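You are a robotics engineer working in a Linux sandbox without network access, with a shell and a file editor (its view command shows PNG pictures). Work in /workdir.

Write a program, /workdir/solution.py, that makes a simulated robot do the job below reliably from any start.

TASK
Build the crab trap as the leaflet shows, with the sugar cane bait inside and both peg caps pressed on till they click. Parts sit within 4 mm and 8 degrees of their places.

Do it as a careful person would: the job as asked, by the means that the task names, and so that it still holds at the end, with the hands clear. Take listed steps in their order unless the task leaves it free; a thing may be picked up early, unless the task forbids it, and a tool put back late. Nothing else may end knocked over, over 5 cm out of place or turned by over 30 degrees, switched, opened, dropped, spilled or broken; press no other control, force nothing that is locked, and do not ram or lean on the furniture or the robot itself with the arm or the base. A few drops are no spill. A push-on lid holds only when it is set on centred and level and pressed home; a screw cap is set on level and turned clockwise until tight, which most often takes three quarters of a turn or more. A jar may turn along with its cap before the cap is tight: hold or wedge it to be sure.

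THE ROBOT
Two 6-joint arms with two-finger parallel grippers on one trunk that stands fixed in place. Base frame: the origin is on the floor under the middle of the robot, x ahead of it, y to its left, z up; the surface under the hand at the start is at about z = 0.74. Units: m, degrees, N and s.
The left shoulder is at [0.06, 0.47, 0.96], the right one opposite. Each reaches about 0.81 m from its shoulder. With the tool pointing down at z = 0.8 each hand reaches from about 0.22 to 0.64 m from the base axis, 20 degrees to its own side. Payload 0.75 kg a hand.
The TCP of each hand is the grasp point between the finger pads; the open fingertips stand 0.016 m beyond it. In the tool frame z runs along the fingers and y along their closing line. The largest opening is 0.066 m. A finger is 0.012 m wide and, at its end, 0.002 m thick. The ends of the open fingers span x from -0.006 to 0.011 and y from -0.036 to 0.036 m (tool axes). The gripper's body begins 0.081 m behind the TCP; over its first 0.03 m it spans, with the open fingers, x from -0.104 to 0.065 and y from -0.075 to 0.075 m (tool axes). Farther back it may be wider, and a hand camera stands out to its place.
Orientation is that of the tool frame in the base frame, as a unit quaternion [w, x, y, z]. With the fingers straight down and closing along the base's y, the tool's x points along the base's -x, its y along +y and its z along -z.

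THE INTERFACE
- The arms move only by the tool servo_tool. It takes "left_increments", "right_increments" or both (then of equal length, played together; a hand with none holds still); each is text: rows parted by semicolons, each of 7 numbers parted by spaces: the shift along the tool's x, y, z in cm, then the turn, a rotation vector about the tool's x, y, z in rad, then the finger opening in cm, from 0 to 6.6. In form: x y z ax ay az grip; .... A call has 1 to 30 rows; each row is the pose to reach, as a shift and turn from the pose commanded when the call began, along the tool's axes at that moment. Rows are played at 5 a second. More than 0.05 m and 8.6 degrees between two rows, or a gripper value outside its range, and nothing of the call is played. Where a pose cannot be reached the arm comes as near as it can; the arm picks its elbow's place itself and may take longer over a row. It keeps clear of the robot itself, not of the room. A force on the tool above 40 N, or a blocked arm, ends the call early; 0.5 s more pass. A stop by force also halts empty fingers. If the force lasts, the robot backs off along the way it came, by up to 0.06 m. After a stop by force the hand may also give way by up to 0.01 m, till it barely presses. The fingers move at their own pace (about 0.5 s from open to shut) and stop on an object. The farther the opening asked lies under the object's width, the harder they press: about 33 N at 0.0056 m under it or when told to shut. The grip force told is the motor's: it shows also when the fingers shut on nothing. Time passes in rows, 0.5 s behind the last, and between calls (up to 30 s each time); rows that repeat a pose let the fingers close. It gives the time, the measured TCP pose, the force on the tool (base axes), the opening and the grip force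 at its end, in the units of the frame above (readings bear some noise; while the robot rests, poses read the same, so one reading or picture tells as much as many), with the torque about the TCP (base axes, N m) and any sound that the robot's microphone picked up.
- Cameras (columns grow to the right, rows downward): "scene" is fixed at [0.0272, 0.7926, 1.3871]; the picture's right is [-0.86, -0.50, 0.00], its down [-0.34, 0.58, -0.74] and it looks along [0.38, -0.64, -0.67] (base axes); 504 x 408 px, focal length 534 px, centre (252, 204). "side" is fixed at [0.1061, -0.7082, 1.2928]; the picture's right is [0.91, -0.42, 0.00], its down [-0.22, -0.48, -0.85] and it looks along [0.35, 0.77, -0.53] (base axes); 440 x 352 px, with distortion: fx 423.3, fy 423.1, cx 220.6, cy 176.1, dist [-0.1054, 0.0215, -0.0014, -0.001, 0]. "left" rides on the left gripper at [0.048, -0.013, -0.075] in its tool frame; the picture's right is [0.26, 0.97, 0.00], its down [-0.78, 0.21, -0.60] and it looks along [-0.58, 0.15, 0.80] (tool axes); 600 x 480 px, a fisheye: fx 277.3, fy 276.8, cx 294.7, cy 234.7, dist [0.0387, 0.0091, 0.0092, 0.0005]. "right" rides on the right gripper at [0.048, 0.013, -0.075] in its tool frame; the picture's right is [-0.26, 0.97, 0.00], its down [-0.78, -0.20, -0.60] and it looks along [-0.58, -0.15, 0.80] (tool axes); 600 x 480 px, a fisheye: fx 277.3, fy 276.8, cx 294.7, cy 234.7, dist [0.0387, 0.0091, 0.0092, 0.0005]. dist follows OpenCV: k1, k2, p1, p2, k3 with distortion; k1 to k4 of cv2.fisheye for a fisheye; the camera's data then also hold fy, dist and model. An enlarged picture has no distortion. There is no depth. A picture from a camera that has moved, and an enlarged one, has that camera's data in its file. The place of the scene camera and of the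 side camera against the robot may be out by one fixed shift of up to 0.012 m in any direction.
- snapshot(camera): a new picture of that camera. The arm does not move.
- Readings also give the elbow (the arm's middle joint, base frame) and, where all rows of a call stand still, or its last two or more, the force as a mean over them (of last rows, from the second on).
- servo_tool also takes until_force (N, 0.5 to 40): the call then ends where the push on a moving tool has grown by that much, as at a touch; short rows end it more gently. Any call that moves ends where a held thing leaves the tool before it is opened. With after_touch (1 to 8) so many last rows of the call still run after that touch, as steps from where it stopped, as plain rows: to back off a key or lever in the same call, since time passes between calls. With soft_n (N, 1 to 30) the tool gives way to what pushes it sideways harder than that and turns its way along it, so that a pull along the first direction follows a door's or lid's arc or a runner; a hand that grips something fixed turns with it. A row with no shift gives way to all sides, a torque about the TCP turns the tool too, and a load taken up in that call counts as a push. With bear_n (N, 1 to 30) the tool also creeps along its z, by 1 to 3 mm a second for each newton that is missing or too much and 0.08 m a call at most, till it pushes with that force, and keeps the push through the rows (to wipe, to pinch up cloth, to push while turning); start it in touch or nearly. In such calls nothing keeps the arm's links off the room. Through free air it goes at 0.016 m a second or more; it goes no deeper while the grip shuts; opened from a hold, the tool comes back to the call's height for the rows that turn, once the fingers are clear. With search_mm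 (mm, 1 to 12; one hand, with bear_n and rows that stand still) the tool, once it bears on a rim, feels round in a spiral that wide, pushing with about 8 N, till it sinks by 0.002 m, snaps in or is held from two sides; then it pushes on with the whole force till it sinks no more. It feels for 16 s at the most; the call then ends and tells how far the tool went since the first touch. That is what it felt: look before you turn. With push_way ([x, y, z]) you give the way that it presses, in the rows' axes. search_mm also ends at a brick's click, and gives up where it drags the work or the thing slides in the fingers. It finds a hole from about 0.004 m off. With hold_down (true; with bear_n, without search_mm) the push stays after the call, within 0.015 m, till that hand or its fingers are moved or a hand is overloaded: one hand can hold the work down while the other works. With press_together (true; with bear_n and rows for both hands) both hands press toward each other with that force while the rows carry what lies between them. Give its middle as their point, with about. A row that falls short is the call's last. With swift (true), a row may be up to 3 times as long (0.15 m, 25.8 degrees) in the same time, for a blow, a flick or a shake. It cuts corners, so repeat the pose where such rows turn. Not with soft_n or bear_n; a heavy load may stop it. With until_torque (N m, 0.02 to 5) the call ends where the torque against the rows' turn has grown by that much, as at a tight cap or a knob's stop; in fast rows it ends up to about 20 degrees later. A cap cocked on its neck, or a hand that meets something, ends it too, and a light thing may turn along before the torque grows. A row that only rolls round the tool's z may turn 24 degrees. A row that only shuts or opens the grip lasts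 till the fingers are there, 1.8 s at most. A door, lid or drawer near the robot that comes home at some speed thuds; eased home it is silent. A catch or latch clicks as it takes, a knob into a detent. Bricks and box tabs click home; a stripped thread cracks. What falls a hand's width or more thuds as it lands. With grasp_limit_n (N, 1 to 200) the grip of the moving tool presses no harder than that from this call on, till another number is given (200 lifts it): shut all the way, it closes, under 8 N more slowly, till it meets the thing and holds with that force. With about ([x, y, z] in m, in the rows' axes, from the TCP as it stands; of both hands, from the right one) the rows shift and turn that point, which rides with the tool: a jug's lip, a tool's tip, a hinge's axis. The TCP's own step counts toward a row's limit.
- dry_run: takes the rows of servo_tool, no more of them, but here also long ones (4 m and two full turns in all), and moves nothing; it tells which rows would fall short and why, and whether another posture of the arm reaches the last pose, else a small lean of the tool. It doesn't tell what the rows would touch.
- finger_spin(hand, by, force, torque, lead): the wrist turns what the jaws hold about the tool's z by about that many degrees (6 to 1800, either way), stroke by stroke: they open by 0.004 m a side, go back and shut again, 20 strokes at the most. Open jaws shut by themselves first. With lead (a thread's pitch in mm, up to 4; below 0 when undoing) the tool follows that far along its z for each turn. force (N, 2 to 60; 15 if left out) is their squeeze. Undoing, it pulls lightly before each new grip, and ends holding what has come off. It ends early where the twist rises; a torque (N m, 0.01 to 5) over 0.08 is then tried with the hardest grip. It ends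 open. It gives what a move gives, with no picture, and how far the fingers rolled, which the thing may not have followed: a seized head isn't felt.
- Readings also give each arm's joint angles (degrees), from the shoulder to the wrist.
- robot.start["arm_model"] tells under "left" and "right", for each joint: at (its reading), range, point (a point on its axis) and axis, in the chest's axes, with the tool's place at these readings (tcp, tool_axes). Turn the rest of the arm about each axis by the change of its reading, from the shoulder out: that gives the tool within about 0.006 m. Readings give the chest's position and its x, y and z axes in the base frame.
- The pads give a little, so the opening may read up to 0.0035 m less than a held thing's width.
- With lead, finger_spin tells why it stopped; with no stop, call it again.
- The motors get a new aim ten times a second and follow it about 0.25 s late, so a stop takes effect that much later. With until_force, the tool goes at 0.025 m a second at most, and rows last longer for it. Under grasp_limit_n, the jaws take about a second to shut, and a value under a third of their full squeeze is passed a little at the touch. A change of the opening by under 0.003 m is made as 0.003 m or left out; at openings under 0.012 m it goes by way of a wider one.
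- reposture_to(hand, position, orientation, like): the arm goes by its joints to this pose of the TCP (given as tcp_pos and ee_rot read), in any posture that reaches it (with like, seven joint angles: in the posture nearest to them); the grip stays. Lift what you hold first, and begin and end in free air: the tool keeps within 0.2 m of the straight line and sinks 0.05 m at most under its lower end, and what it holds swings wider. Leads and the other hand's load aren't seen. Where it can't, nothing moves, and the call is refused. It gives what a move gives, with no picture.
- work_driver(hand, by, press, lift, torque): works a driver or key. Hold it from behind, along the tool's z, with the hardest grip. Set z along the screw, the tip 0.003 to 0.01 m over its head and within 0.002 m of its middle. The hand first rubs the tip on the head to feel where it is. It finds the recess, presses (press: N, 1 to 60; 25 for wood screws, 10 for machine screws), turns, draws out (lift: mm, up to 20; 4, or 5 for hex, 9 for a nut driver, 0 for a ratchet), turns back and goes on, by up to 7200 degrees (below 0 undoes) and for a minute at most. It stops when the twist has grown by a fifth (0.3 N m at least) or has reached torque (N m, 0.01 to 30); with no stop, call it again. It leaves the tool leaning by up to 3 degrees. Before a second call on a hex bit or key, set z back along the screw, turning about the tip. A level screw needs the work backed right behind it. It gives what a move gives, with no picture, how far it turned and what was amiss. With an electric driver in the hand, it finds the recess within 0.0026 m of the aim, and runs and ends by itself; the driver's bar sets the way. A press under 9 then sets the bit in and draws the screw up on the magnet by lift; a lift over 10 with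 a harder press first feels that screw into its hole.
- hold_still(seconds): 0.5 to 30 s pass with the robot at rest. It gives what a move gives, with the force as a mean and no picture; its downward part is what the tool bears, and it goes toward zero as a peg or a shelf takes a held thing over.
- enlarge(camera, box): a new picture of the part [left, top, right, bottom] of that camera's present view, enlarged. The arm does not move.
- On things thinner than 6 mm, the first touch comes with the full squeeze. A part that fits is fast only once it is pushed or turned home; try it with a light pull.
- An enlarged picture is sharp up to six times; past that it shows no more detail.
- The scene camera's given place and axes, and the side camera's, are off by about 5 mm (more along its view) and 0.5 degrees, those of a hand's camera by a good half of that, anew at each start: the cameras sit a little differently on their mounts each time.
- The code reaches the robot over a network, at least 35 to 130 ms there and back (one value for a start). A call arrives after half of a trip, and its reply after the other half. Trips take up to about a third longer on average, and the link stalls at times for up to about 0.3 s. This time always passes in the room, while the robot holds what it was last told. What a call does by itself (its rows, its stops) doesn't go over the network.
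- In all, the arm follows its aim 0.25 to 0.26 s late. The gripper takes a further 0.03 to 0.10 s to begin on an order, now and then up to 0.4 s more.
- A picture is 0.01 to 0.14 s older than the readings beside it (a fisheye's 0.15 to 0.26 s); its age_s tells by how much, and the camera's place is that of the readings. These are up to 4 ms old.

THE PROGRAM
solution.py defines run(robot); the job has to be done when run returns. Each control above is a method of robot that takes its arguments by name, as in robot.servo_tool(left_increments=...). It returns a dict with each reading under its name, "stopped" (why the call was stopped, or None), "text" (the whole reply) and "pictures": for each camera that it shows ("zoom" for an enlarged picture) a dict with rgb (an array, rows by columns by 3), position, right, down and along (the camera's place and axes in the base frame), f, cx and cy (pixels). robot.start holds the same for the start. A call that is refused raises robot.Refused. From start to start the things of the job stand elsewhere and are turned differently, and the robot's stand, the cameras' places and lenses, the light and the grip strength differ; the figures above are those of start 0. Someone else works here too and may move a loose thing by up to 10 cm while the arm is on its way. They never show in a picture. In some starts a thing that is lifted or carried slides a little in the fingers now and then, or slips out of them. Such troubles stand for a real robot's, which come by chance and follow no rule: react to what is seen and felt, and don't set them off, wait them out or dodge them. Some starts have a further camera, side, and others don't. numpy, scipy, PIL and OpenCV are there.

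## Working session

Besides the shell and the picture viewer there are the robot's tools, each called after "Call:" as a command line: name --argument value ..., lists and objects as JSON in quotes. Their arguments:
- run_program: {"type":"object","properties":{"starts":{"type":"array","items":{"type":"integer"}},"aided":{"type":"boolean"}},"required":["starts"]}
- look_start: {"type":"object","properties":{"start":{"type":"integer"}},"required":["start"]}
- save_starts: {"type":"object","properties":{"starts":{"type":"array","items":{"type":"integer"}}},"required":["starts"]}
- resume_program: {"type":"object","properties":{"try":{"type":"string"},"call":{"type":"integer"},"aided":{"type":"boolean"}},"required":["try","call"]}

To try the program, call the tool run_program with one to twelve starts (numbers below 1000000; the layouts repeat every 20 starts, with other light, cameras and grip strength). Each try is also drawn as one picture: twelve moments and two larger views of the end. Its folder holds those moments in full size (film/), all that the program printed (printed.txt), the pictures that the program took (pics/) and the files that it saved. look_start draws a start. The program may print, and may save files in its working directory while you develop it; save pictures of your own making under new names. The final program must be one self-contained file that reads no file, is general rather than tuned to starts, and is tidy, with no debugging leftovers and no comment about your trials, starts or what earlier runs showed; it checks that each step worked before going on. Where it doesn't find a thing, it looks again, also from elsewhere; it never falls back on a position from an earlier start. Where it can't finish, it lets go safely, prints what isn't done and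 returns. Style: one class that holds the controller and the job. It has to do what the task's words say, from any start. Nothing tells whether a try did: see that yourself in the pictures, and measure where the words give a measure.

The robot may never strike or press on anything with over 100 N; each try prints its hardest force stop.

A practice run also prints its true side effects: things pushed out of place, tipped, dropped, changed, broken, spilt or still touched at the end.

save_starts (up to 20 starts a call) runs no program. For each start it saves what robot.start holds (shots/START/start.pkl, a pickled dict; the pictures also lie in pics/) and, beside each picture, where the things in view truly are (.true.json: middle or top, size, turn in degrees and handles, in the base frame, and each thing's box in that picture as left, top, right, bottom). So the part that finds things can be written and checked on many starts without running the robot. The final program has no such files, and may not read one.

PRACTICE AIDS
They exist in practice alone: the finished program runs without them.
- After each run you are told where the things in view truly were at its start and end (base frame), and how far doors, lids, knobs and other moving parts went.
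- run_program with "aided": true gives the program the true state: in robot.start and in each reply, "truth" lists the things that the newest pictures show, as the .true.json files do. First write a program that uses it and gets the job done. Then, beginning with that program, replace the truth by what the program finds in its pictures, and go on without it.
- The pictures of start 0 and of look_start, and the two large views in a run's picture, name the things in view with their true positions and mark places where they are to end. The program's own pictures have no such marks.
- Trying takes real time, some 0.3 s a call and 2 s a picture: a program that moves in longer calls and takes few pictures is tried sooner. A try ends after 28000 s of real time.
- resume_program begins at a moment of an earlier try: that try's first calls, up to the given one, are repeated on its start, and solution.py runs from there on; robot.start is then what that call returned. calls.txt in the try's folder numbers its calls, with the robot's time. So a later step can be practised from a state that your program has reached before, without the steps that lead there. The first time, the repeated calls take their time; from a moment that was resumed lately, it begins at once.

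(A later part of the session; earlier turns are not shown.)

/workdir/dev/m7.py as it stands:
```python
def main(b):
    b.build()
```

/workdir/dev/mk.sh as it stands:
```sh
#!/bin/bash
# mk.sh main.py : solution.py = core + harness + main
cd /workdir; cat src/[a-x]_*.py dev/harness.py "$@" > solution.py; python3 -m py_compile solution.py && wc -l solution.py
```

Call:
run_program --starts '[170,201,202,203,204,205,206,208,210,211,213,215]'

```text
start 170: the program ran to its end; ended at 732 s after 551 calls; force stops 0; side effects: none; picture: runs/039_start170/film.png
truly, at the start (base frame, m): trap frame middle [0.365, -0.082, 0.806], turned -6.0 degrees; sugar cane bait middle [0.459, 0.046, 0.76], turned 165.0 degrees; side board middle [0.338, -0.335, 0.785], turned -90.0 degrees; side board middle [0.4, -0.335, 0.785], turned -90.0 degrees; wire grille middle [0.462, -0.277, 0.785], turned 0.0 degrees; trap roof middle [0.441, 0.196, 0.753], turned -90.0 degrees; drop door middle [0.462, -0.393, 0.818], turned 0.0 degrees; lever rest middle [0.25, 0.085, 0.771], turned 4.0 degrees; trap lever middle [0.337, 0.221, 0.764], turned -90.0 degrees; trigger stick middle [0.28, 0.177, 0.807], turned -90.0 degrees; peg cap middle [0.345, 0.023, 0.75], turned -111.0 degrees; peg cap middle [0.213, 0.298, 0.75], turned -28.0 degrees; hummingbird feeder leaflet middle [0.621, -0.267, 0.873], turned 90.0 degrees; crab trap leaflet middle [0.619, 0.157, 0.873], turned -90.0 degrees; mainsail middle [0.517, -0.727, 0.851], turned 90.0 degrees; foresail middle [0.644, -0.705, 0.837], turned 90.0 degrees
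truly, at the end (base frame, m): trap frame middle [0.332, -0.058, 0.806], turned -22.0 degrees; sugar cane bait middle [0.275, -0.035, 0.776], turned 104.0 degrees; side board middle [0.314, -0.102, 0.793], turned 158.0 degrees; side board middle [0.35, -0.015, 0.793], turned 158.0 degrees; wire grille middle [0.227, -0.015, 0.793], turned -22.0 degrees; trap roof middle [0.319, -0.053, 0.844], turned -22.0 degrees; drop door middle [0.436, -0.099, 0.826], turned -22.0 degrees; lever rest middle [0.331, -0.058, 0.868], turned 158.0 degrees; trap lever middle [0.36, -0.069, 0.888], turned -22.0 degrees; trigger stick middle [0.275, -0.033, 0.855], turned -27.0 degrees; peg cap middle [0.245, 0.028, 0.851], turned -86.0 degrees; peg cap middle [0.21, -0.059, 0.851], turned 18.0 degrees; brass thumb nut middle [0.297, 0.45, 0.757], turned -90.0 degrees; brass thumb nut middle [0.35, 0.45, 0.757], turned -90.0 degrees; cover batten middle [0.372, 0.522, 0.763], turned 0.0 degrees; brass thumb nut middle [0.403, 0.45, 0.757], turned -90.0 degrees
The crab trap is built.

start 201: the program ran to its end; ended at 752 s after 571 calls; force stops 0; side effects: none; picture: runs/039_start201/film.png
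truly, at the start (base frame, m): trap frame middle [0.362, 0.044, 0.806], turned 122.0 degrees; sugar cane bait middle [0.284, 0.323, 0.752], turned 96.0 degrees; side board middle [0.388, -0.235, 0.785], turned -90.0 degrees; side board middle [0.45, -0.235, 0.785], turned -90.0 degrees; wire grille middle [0.512, -0.177, 0.785], turned 0.0 degrees; trap roof middle [0.49, 0.323, 0.753], turned -90.0 degrees; drop door middle [0.512, -0.293, 0.818], turned 0.0 degrees; lever rest middle [0.353, 0.368, 0.779], turned -178.0 degrees; trap lever middle [0.393, 0.318, 0.764], turned -92.0 degrees; trigger stick middle [0.33, 0.277, 0.807], turned -90.0 degrees; peg cap middle [0.39, 0.483, 0.75], turned 46.0 degrees; peg cap middle [0.271, 0.211, 0.75], turned 172.0 degrees
truly, at the end (base frame, m): trap frame middle [0.359, -0.016, 0.806], turned 3.0 degrees; sugar cane bait middle [0.297, -0.018, 0.776], turned 94.0 degrees; side board middle [0.362, -0.063, 0.793], turned -177.0 degrees; side board middle [0.357, 0.031, 0.793], turned 3.0 degrees; wire grille middle [0.248, -0.021, 0.793], turned 3.0 degrees; trap roof middle [0.346, -0.017, 0.844], turned 3.0 degrees; drop door middle [0.471, -0.01, 0.826], turned 2.0 degrees; lever rest middle [0.36, -0.016, 0.868], turned -177.0 degrees; trap lever middle [0.391, -0.015, 0.888], turned 3.0 degrees; trigger stick middle [0.298, -0.018, 0.856], turned -128.0 degrees; peg cap middle [0.25, -0.068, 0.851], turned 39.0 degrees; peg cap middle [0.245, 0.026, 0.851], turned 176.0 degrees; brass thumb nut middle [0.347, 0.55, 0.757], turned -90.0 degrees; brass thumb nut middle [0.4, 0.55, 0.757], turned -90.0 degrees; mainsail middle [0.566, -0.627, 0.851], turned 90.0 degrees; brass thumb nut middle [0.453, 0.55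, 0.757], turned -90.0 degrees
The crab trap is built.

start 202: the program ran to its end; ended at 808 s after 603 calls; force stops 0; side effects: none; picture: runs/039_start202/film.png
truly, at the start (base frame, m): trap frame middle [0.561, 0.034, 0.806], turned -94.0 degrees; sugar cane bait middle [0.427, 0.066, 0.76], turned 60.0 degrees; side board middle [0.488, -0.235, 0.785], turned -90.0 degrees; side board middle [0.55, -0.235, 0.785], turned -90.0 degrees; wire grille middle [0.612, -0.177, 0.785], turned 0.0 degrees; trap roof middle [0.592, 0.345, 0.753], turned -90.0 degrees; drop door middle [0.612, -0.293, 0.818], turned 0.0 degrees; lever rest middle [0.436, 0.416, 0.779], turned 83.0 degrees; trap lever middle [0.491, 0.287, 0.764], turned -94.0 degrees; trigger stick middle [0.43, 0.277, 0.807], turned -90.0 degrees; peg cap middle [0.375, 0.315, 0.75], turned -13.0 degrees; peg cap middle [0.393, 0.132, 0.75], turned 166.0 degrees
truly, at the end (base frame, m): trap frame middle [0.459, 0.01, 0.806], turned -24.0 degrees; sugar cane bait middle [0.402, 0.036, 0.776], turned -151.0 degrees; side board middle [0.44, -0.033, 0.793], turned -24.0 degrees; side board middle [0.478, 0.053, 0.793], turned 156.0 degrees; wire grille middle [0.356, 0.056, 0.793], turned -24.0 degrees; trap roof middle [0.447, 0.016, 0.844], turned -24.0 degrees; drop door middle [0.561, -0.035, 0.826], turned -24.0 degrees; lever rest middle [0.459, 0.01, 0.868], turned 156.0 degrees; trap lever middle [0.487, -0.002, 0.888], turned -24.0 degrees; trigger stick middle [0.404, 0.035, 0.855], turned -103.0 degrees; peg cap middle [0.376, 0.099, 0.851], turned -66.0 degrees; peg cap middle [0.337, 0.013, 0.851], turned 146.0 degrees; brass thumb nut middle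 [0.447, 0.55, 0.757], turned -90.0 degrees; brass thumb nut middle [0.5, 0.55, 0.757], turned -90.0 degrees; cover batten middle [0.522, 0.622, 0.763], turned 0.0 degrees; brass thumb nut middle [0.553, 0.55, 0.757], turned -90.0 degrees
The crab trap is built.

start 203: the program ran to its end; ended at 758 s after 537 calls; force stops 0; side effects: none; picture: runs/039_start203/film.png
truly, at the start (base frame, m): trap frame middle [0.377, 0.099, 0.806], turned -81.0 degrees; sugar cane bait middle [0.275, 0.531, 0.76], turned 87.0 degrees; side board middle [0.338, -0.185, 0.785], turned -90.0 degrees; side board middle [0.4, -0.185, 0.785], turned -90.0 degrees; wire grille middle [0.462, -0.127, 0.785], turned 0.0 degrees; trap roof middle [0.44, 0.373, 0.753], turned -90.0 degrees; drop door middle [0.462, -0.243, 0.818], turned 0.0 degrees; lever rest middle [0.309, 0.278, 0.779], turned 69.0 degrees; trap lever middle [0.22, 0.514, 0.746], turned 87.0 degrees; trigger stick middle [0.28, 0.327, 0.807], turned -90.0 degrees; peg cap middle [0.422, 0.54, 0.75], turned -176.0 degrees; peg cap middle [0.233, 0.173, 0.75], turned 64.0 degrees; hummingbird feeder leaflet middle [0.621, -0.117, 0.873], turned 90.0 degrees; crab trap leaflet middle [0.619, 0.307, 0.873], turned -90.0 degrees
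truly, at the end (base frame, m): trap frame middle [0.315, 0.022, 0.806], turned 2.0 degrees; sugar cane bait middle [0.254, 0.02, 0.776], turned 1.0 degrees; side board middle [0.317, -0.025, 0.793], turned -178.0 degrees; side board middle [0.313, 0.069, 0.793], turned 2.0 degrees; wire grille middle [0.204, 0.018, 0.793], turned 3.0 degrees; trap roof middle [0.302, 0.022, 0.844], turned 2.0 degrees; drop door middle [0.428, 0.027, 0.826], turned 2.0 degrees; lever rest middle [0.315, 0.022, 0.868], turned -178.0 degrees; trap lever middle [0.346, 0.024, 0.888], turned 2.0 degrees; trigger stick middle [0.254, 0.02, 0.856], turned -71.0 degrees; peg cap middle [0.205, -0.03, 0.851], turned 24.0 degrees; peg cap middle [0.202, 0.064, 0.851], turned 131.0 degrees; mainsail middle [0.517, -0.577, 0.851], turned 90.0 degrees; brass thumb nut middle [0.297, 0.6, 0.757], turned -90.0 degrees; brass thumb nut middle [0.35, 0.6, 0.757], turned -90.0 degrees; brass thumb nut middle [0.403, 0.6, 0.757], turned -90.0 degrees
The crab trap is built.

start 204: the program ran to its end; ended at 786 s after 622 calls; force stops 0; side effects: none; picture: runs/039_start204/film.png
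truly, at the start (base frame, m): trap frame middle [0.432, 0.103, 0.806], turned -83.0 degrees; sugar cane bait middle [0.318, 0.135, 0.76], turned 58.0 degrees; side board middle [0.338, -0.185, 0.785], turned -90.0 degrees; side board middle [0.4, -0.185, 0.785], turned -90.0 degrees; wire grille middle [0.462, -0.127, 0.785], turned 0.0 degrees; trap roof middle [0.44, 0.373, 0.753], turned -90.0 degrees; drop door middle [0.462, -0.243, 0.818], turned 0.0 degrees; lever rest middle [0.211, 0.404, 0.771], turned -47.0 degrees; trap lever middle [0.336, 0.369, 0.764], turned -90.0 degrees; trigger stick middle [0.28, 0.327, 0.807], turned -90.0 degrees; peg cap middle [0.243, 0.282, 0.75], turned 7.0 degrees; peg cap middle [0.228, 0.188, 0.75], turned 57.0 degrees; hummingbird feeder leaflet middle [0.621, -0.117, 0.873], turned 90.0 degrees
truly, at the end (base frame, m): trap frame middle [0.322, 0.024, 0.806], turned 6.0 degrees; sugar cane bait middle [0.261, 0.018, 0.776], turned 146.0 degrees; side board middle [0.318, 0.071, 0.793], turned 6.0 degrees; side board middle [0.327, -0.023, 0.793], turned 6.0 degrees; wire grille middle [0.211, 0.012, 0.793], turned 6.0 degrees; trap roof middle [0.309, 0.023, 0.844], turned 6.0 degrees; drop door middle [0.433, 0.036, 0.826], turned 6.0 degrees; lever rest middle [0.323, 0.024, 0.868], turned 6.0 degrees; trap lever middle [0.354, 0.027, 0.888], turned 7.0 degrees; trigger stick middle [0.263, 0.018, 0.855], turned -92.0 degrees; peg cap middle [0.206, 0.058, 0.851], turned 150.0 degrees; peg cap middle [0.216, -0.035, 0.851], turned 146.0 degrees; mainsail middle [0.516, -0.577, 0.851], turned 90.0 degrees; brass thumb nut middle [0.297, 0.6, 0.757], turned -90.0 degrees; brass thumb nut middle [0.35, 0.6,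 0.757], turned -90.0 degrees; brass thumb nut middle [0.403, 0.6, 0.757], turned -90.0 degrees
The crab trap is built.

start 205: the program ran to its end; ended at 725 s after 549 calls; force stops 0; side effects: none; picture: runs/039_start205/film.png
truly, at the start (base frame, m): trap frame middle [0.411, -0.012, 0.806], turned -28.0 degrees; sugar cane bait middle [0.26, 0.289, 0.76], turned -106.0 degrees; side board middle [0.388, -0.285, 0.785], turned -90.0 degrees; side board middle [0.45, -0.285, 0.785], turned -90.0 degrees; wire grille middle [0.512, -0.227, 0.785], turned 0.0 degrees; trap roof middle [0.49, 0.273, 0.753], turned -90.0 degrees; drop door middle [0.512, -0.343, 0.818], turned 0.0 degrees; lever rest middle [0.254, 0.379, 0.771], turned 10.0 degrees; trap lever middle [0.386, 0.269, 0.764], turned -90.0 degrees; trigger stick middle [0.33, 0.227, 0.807], turned -90.0 degrees; peg cap middle [0.319, 0.436, 0.75], turned 27.0 degrees; peg cap middle [0.512, 0.126, 0.75], turned 89.0 degrees; crab trap leaflet middle [0.669, 0.207, 0.873], turned -90.0 degrees; hummingbird feeder leaflet middle [0.671, -0.217, 0.873], turned 90.0 degrees
truly, at the end (base frame, m): trap frame middle [0.349, -0.017, 0.806], turned -60.0 degrees; sugar cane bait middle [0.317, 0.036, 0.776], turned -165.0 degrees; side board middle [0.309, -0.041, 0.793], turned -59.0 degrees; side board middle [0.39, 0.007, 0.793], turned 120.0 degrees; wire grille middle [0.293, 0.08, 0.793], turned 120.0 degrees; trap roof middle [0.343, -0.006, 0.844], turned -59.0 degrees; drop door middle [0.406, -0.114, 0.826], turned -60.0 degrees; lever rest middle [0.35, -0.018, 0.868], turned -60.0 degrees; trap lever middle [0.365, -0.045, 0.888], turned -60.0 degrees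; trigger stick middle [0.32, 0.036, 0.855], turned -141.0 degrees; peg cap middle [0.252, 0.055, 0.851], turned -81.0 degrees; peg cap middle [0.333, 0.103, 0.851], turned 64.0 degrees; brass thumb nut middle [0.347, 0.5, 0.757], turned -90.0 degrees; brass thumb nut middle [0.4, 0.5, 0.757], turned -90.0 degrees; cover batten middle [0.422, 0.572, 0.763], turned 0.0 degrees; brass thumb nut middle [0.453, 0.5, 0.757], turned -90.0 degrees
The crab trap is built.

start 206: the program ran to its end; ended at 812 s after 564 calls; force stops 0; side effects: none; picture: runs/039_start206/film.png
truly, at the start (base frame, m): trap frame middle [0.509, 0.132, 0.806], turned -95.0 degrees; sugar cane bait middle [0.359, 0.235, 0.76], turned -106.0 degrees; side board middle [0.438, -0.135, 0.785], turned -90.0 degrees; side board middle [0.5, -0.135, 0.785], turned -90.0 degrees; wire grille middle [0.562, -0.077, 0.785], turned 0.0 degrees; trap roof middle [0.532, 0.491, 0.753], turned 96.0 degrees; drop door middle [0.562, -0.193, 0.818], turned 0.0 degrees; lever rest middle [0.327, 0.472, 0.771], turned -169.0 degrees; trap lever middle [0.436, 0.419, 0.764], turned -90.0 degrees; trigger stick middle [0.38, 0.377, 0.807], turned -90.0 degrees; peg cap middle [0.319, 0.284, 0.75], turned -57.0 degrees; peg cap middle [0.356, 0.582, 0.75], turned 40.0 degrees; crab trap leaflet middle [0.719, 0.357, 0.873], turned -90.0 degrees
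truly, at the end (base frame, m): trap frame middle [0.328, -0.089, 0.806], turned -92.0 degrees; sugar cane bait middle [0.332, -0.027, 0.776], turned -154.0 degrees; side board middle [0.281, -0.087, 0.793], turned -92.0 degrees; side board middle [0.376, -0.09, 0.793], turned 88.0 degrees; wire grille middle [0.332, 0.024, 0.793], turned -92.0 degrees; trap roof middle [0.328, -0.076, 0.844], turned -92.0 degrees; drop door middle [0.323, -0.201, 0.826], turned -92.0 degrees; lever rest middle [0.328, -0.089, 0.868], turned 87.0 degrees; trap lever middle [0.327, -0.12, 0.888], turned -92.0 degrees; trigger stick middle [0.332, -0.027, 0.855], turned -179.0 degrees; peg cap middle [0.286, 0.025, 0.851], turned -83.0 degrees; peg cap middle [0.38, 0.021, 0.851], turned -25.0 degrees; mainsail middle [0.616, -0.527, 0.851], turned 90.0 degrees; brass thumb nut middle [0.397, 0.65, 0.757], turned -90.0 degrees; brass thumb nut middle [0.45, 0.65, 0.757], turned -90.0 degrees; brass thumb nut middle [0.503, 0.65, 0.757], turned -90.0 degrees
The crab trap is built.

start 208: the program ran to its end; ended at 1125 s after 728 calls; force stops 0; side effects: none; picture: runs/039_start208/film.png
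truly, at the start (base frame, m): trap frame middle [0.51, 0.146, 0.806], turned -84.0 degrees; sugar cane bait middle [0.377, 0.147, 0.76], turned -23.0 degrees; side board middle [0.438, -0.135, 0.785], turned -90.0 degrees; side board middle [0.5, -0.135, 0.785], turned -90.0 degrees; wire grille middle [0.562, -0.077, 0.785], turned 0.0 degrees; trap roof middle [0.54, 0.423, 0.753], turned -90.0 degrees; drop door middle [0.562, -0.193, 0.818], turned 0.0 degrees; lever rest middle [0.317, 0.285, 0.771], turned -149.0 degrees; trap lever middle [0.436, 0.419, 0.764], turned -90.0 degrees; trigger stick middle [0.38, 0.377, 0.807], turned -90.0 degrees; peg cap middle [0.328, 0.392, 0.75], turned -52.0 degrees; peg cap middle [0.434, 0.56, 0.75], turned 8.0 degrees; crab trap leaflet middle [0.719, 0.357, 0.873], turned -90.0 degrees; hummingbird feeder leaflet middle [0.721, -0.067, 0.873], turned 90.0 degrees
truly, at the end (base frame, m): trap frame middle [0.33, -0.095, 0.806], turned -92.0 degrees; sugar cane bait middle [0.333, -0.034, 0.776], turned 27.0 degrees; side board middle [0.284, -0.094, 0.793], turned -92.0 degrees; side board middle [0.377, -0.098, 0.793], turned 88.0 degrees; wire grille middle [0.334, 0.016, 0.793], turned -92.0 degrees; trap roof middle [0.331, -0.083, 0.844], turned -92.0 degrees; drop door middle [0.327, -0.208, 0.826], turned -92.0 degrees; lever rest middle [0.331, -0.096, 0.868], turned 88.0 degrees; trap lever middle [0.33, -0.127, 0.888], turned -92.0 degrees; trigger stick middle [0.334, -0.036, 0.855], turned -178.0 degrees; peg cap middle [0.381, 0.015, 0.851], turned 52.0 degrees; peg cap middle [0.287, 0.018, 0.851], turned 6.0 degrees; mainsail middle [0.616, -0.527, 0.851], turned 90.0 degrees; brass thumb nut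 middle [0.397, 0.65, 0.757], turned -90.0 degrees; brass thumb nut middle [0.45, 0.65, 0.757], turned -90.0 degrees; brass thumb nut middle [0.503, 0.65, 0.757], turned -90.0 degrees
The crab trap is built.

start 210: the program ran to its end; ended at 870 s after 682 calls; force stops 1, the hardest at 44 N; side effects: none; picture: runs/039_start210/film.png
truly, at the start (base frame, m): trap frame middle [0.365, -0.082, 0.806], turned -6.0 degrees; sugar cane bait middle [0.459, 0.046, 0.76], turned 165.0 degrees; side board middle [0.338, -0.335, 0.785], turned -90.0 degrees; side board middle [0.4, -0.335, 0.785], turned -90.0 degrees; wire grille middle [0.462, -0.277, 0.785], turned 0.0 degrees; trap roof middle [0.441, 0.196, 0.753], turned -90.0 degrees; drop door middle [0.462, -0.393, 0.818], turned 0.0 degrees; lever rest middle [0.25, 0.085, 0.771], turned 4.0 degrees; trap lever middle [0.337, 0.221, 0.764], turned -90.0 degrees; trigger stick middle [0.28, 0.177, 0.807], turned -90.0 degrees; peg cap middle [0.345, 0.023, 0.75], turned -111.0 degrees; peg cap middle [0.213, 0.298, 0.75], turned -28.0 degrees; crab trap leaflet middle [0.619, 0.157, 0.873], turned -90.0 degrees; hummingbird feeder leaflet middle [0.621, -0.267, 0.873], turned 90.0 degrees; mainsail middle [0.516, -0.727, 0.851], turned 90.0 degrees
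truly, at the end (base frame, m): trap frame middle [0.329, -0.049, 0.806], turned -25.0 degrees; sugar cane bait middle [0.273, -0.022, 0.776], turned 118.0 degrees; side board middle [0.35, -0.007, 0.793], turned -25.0 degrees; side board middle [0.31, -0.092, 0.793], turned 155.0 degrees; wire grille middle [0.228, -0.001, 0.793], turned -25.0 degrees; trap roof middle [0.317, -0.044, 0.844], turned -25.0 degrees; drop door middle [0.431, -0.098, 0.826], turned -25.0 degrees; lever rest middle [0.329, -0.049, 0.868], turned 155.0 degrees; trap lever middle [0.357, -0.064, 0.888], turned -25.0 degrees; trigger stick middle [0.273, -0.024, 0.855], turned -31.0 degrees; peg cap middle [0.208, -0.044, 0.851], turned -22.0 degrees; peg cap middle [0.248, 0.041, 0.851], turned -82.0 degrees; brass thumb nut middle [0.297, 0.45, 0.757], turned -90.0 degrees; brass thumb nut middle [0.35, 0.45, 0.757], turned -90.0 degrees; cover batten middle [0.372, 0.522, 0.763], turned 0.0 degrees; brass thumb nut middle [0.403, 0.45, 0.757], turned -90.0 degrees
The crab trap is built.

start 211: the program ran to its end; ended at 866 s after 644 calls; force stops 0; side effects: none; picture: runs/039_start211/film.png
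truly, at the start (base frame, m): trap frame middle [0.315, 0.061, 0.806], turned 80.0 degrees; sugar cane bait middle [0.232, 0.308, 0.76], turned 156.0 degrees; side board middle [0.338, -0.235, 0.785], turned -90.0 degrees; side board middle [0.4, -0.235, 0.785], turned -90.0 degrees; wire grille middle [0.462, -0.177, 0.785], turned 0.0 degrees; trap roof middle [0.44, 0.323, 0.753], turned -90.0 degrees; drop door middle [0.462, -0.293, 0.818], turned 0.0 degrees; lever rest middle [0.342, 0.456, 0.771], turned -168.0 degrees; trap lever middle [0.336, 0.319, 0.764], turned -90.0 degrees; trigger stick middle [0.28, 0.277, 0.807], turned -90.0 degrees; peg cap middle [0.225, 0.361, 0.75], turned -69.0 degrees; peg cap middle [0.456, 0.134, 0.75], turned 33.0 degrees; crab trap leaflet middle [0.619, 0.257, 0.873], turned -90.0 degrees; hummingbird feeder leaflet middle [0.621, -0.167, 0.873], turned 90.0 degrees
truly, at the end (base frame, m): trap frame middle [0.316, 0.0, 0.806], turned 2.0 degrees; side board middle [0.318, -0.046, 0.793], turned 2.0 degrees; side board middle [0.315, 0.048, 0.793], turned 2.0 degrees; wire grille middle [0.205, -0.002, 0.793], turned 2.0 degrees; trap roof middle [0.302, -0.001, 0.844], turned 2.0 degrees; drop door middle [0.428, 0.003, 0.826], turned 2.0 degrees; lever rest middle [0.315, -0.001, 0.868], turned -178.0 degrees; trap lever middle [0.346, 0.0, 0.888], turned 2.0 degrees; trigger stick middle [0.252, -0.003, 0.855], turned -10.0 degrees; peg cap middle [0.203, 0.044, 0.851], turned -19.0 degrees; peg cap middle [0.206, -0.05, 0.851], turned 78.0 degrees; brass thumb nut middle [0.297, 0.55, 0.757], turned -90.0 degrees; brass thumb nut middle [0.35, 0.55, 0.757], turned -90.0 degrees; mainsail middle [0.517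, -0.627, 0.851], turned 90.0 degrees; brass thumb nut middle [0.403, 0.55, 0.757], turned -90.0 degrees; cover batten middle [0.372, 0.622, 0.763], turned 0.0 degrees
The crab trap is built.

start 213: the program ran to its end; ended at 714 s after 493 calls; force stops 0; side effects: none; picture: runs/039_start213/film.png
truly, at the start (base frame, m): trap frame middle [0.382, 0.04, 0.806], turned 58.0 degrees; sugar cane bait middle [0.214, 0.408, 0.76], turned 57.0 degrees; side board middle [0.338, -0.235, 0.785], turned -90.0 degrees; side board middle [0.4, -0.235, 0.785], turned -90.0 degrees; wire grille middle [0.462, -0.177, 0.785], turned 0.0 degrees; trap roof middle [0.44, 0.323, 0.753], turned -90.0 degrees; drop door middle [0.462, -0.293, 0.818], turned 0.0 degrees; lever rest middle [0.207, 0.24, 0.771], turned 146.0 degrees; trap lever middle [0.336, 0.319, 0.764], turned -90.0 degrees; trigger stick middle [0.28, 0.277, 0.807], turned -90.0 degrees; peg cap middle [0.229, 0.126, 0.75], turned 161.0 degrees; peg cap middle [0.225, 0.172, 0.75], turned 98.0 degrees; hummingbird feeder leaflet middle [0.621, -0.167, 0.873], turned 90.0 degrees; crab trap leaflet middle [0.619, 0.257, 0.873], turned -90.0 degrees
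truly, at the end (base frame, m): trap frame middle [0.321, 0.004, 0.806], turned 3.0 degrees; sugar cane bait middle [0.259, 0.0, 0.776], turned 11.0 degrees; side board middle [0.324, -0.044, 0.793], turned -177.0 degrees; side board middle [0.318, 0.05, 0.793], turned 3.0 degrees; wire grille middle [0.209, -0.002, 0.793], turned 3.0 degrees; trap roof middle [0.308, 0.005, 0.844], turned 3.0 degrees; drop door middle [0.433, 0.008, 0.826], turned 3.0 degrees; lever rest middle [0.321, 0.005, 0.868], turned 2.0 degrees; trap lever middle [0.352, 0.005, 0.888], turned 2.0 degrees; trigger stick middle [0.259, 0.0, 0.855], turned -91.0 degrees; peg cap middle [0.207, 0.045, 0.851], turned 121.0 degrees; peg cap middle [0.212, -0.049, 0.851], turned -124.0 degrees; brass thumb nut middle [0.297, 0.55, 0.757], turned -90.0 degrees; brass thumb nut middle [0.35, 0.55, 0.757], turned -90.0 degrees; mainsail middle [0.516, -0.627, 0.851], turned 90.0 degrees; brass thumb nut middle [0.403, 0.55, 0.757], turned -90.0 degrees
The crab trap is built.

start 215: the program ran to its end; ended at 728 s after 541 calls; force stops 0; side effects: none; picture: runs/039_start215/film.png
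truly, at the start (base frame, m): trap frame middle [0.511, 0.091, 0.806], turned 163.0 degrees; sugar cane bait middle [0.521, 0.246, 0.76], turned 48.0 degrees; side board middle [0.488, -0.135, 0.785], turned -90.0 degrees; side board middle [0.55, -0.135, 0.785], turned -90.0 degrees; wire grille middle [0.612, -0.077, 0.785], turned 0.0 degrees; trap roof middle [0.587, 0.409, 0.753], turned -89.0 degrees; drop door middle [0.612, -0.193, 0.818], turned 0.0 degrees; lever rest middle [0.38, 0.543, 0.771], turned -70.0 degrees; trap lever middle [0.486, 0.419, 0.764], turned -90.0 degrees; trigger stick middle [0.43, 0.377, 0.807], turned -90.0 degrees; peg cap middle [0.625, 0.555, 0.75], turned 21.0 degrees; peg cap middle [0.377, 0.49, 0.75], turned -29.0 degrees; crab trap leaflet middle [0.769, 0.357, 0.873], turned -90.0 degrees
truly, at the end (base frame, m): trap frame middle [0.396, -0.079, 0.806], turned -88.0 degrees; sugar cane bait middle [0.393, -0.017, 0.776], turned 122.0 degrees; side board middle [0.35, -0.082, 0.793], turned -88.0 degrees; side board middle [0.444, -0.077, 0.793], turned -88.0 degrees; wire grille middle [0.392, 0.032, 0.793], turned -88.0 degrees; trap roof middle [0.395, -0.066, 0.844], turned -88.0 degrees; drop door middle [0.402, -0.192, 0.826], turned -88.0 degrees; lever rest middle [0.396, -0.079, 0.868], turned -88.0 degrees; trap lever middle [0.398, -0.11, 0.888], turned -87.0 degrees; trigger stick middle [0.394, -0.019, 0.856], turned -156.0 degrees; peg cap middle [0.345, 0.03, 0.851], turned -20.0 degrees; peg cap middle [0.438, 0.034, 0.851], turned -111.0 degrees; brass thumb nut middle [0.447, 0.65, 0.757], turned -90.0 degrees; mainsail middle [0.666, -0.527, 0.851], turned 90.0 degrees; brass thumb nut middle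 [0.5, 0.65, 0.757], turned -90.0 degrees
The crab trap is built.
```

View /workdir/runs/039_start211/film.png

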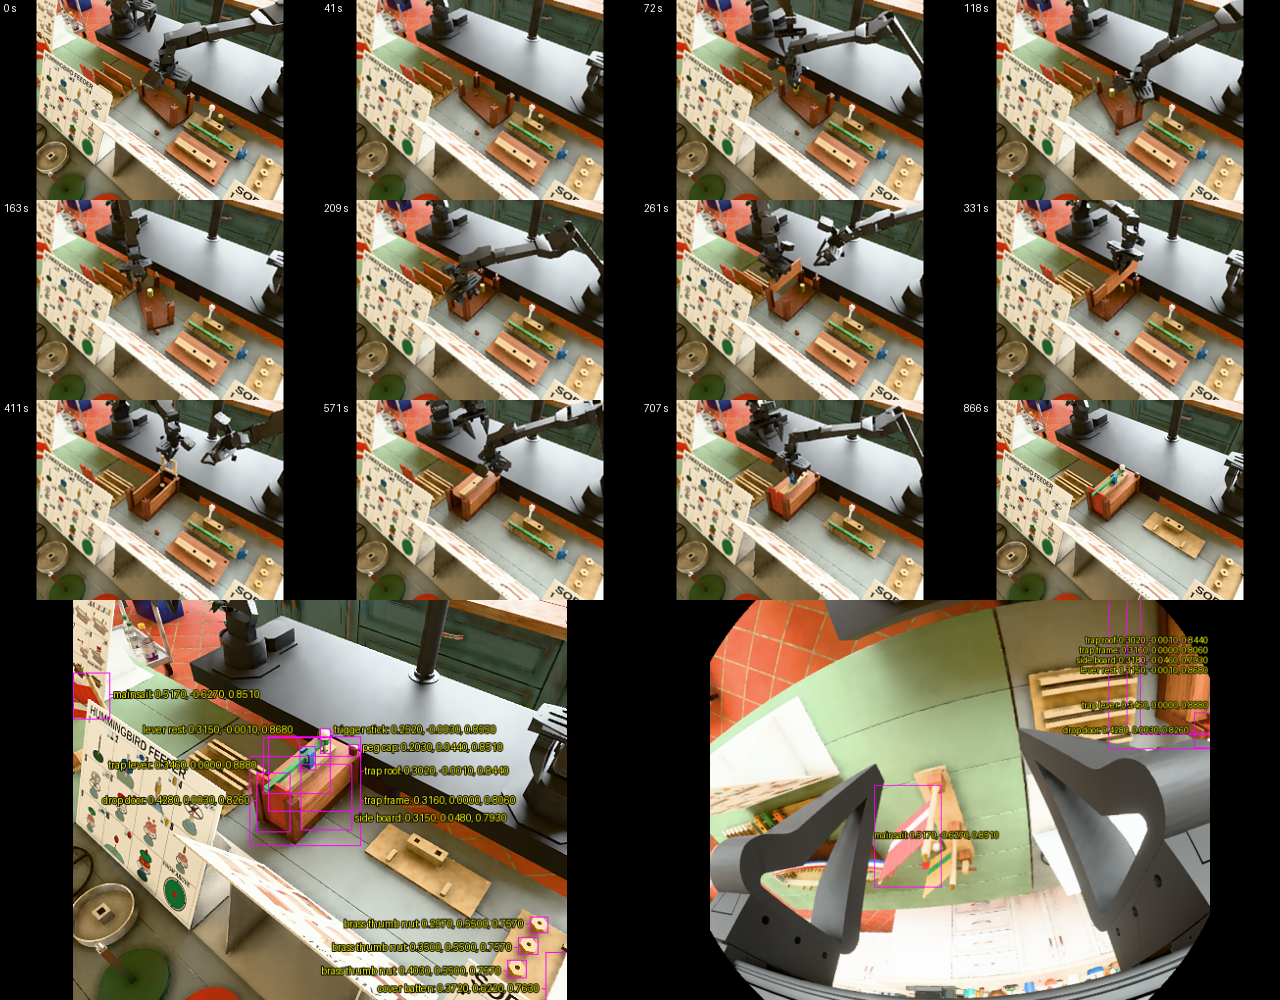

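```bash
cd /workdir; ls runs/039_start210 ; ls runs/039_start210/pics | wc -l; head -5 runs/039_start210/calls.txt | cut -c1-300; grep -n -i "stop\|force" runs/039_start210/calls.txt | cut -c1-300 | head
```

```text
calls.txt
film
film.png
pics
printed.txt
solution.py
414
1 1.6 s reposture_to
2 3.2 s servo_tool
3 4.0 s reposture_to
4 7.6 s servo_tool
5 7.7 s snapshot
```

```bash
cd /workdir; bash dev/mk.sh dev/m7.py
```

```text
2519 solution.py
```

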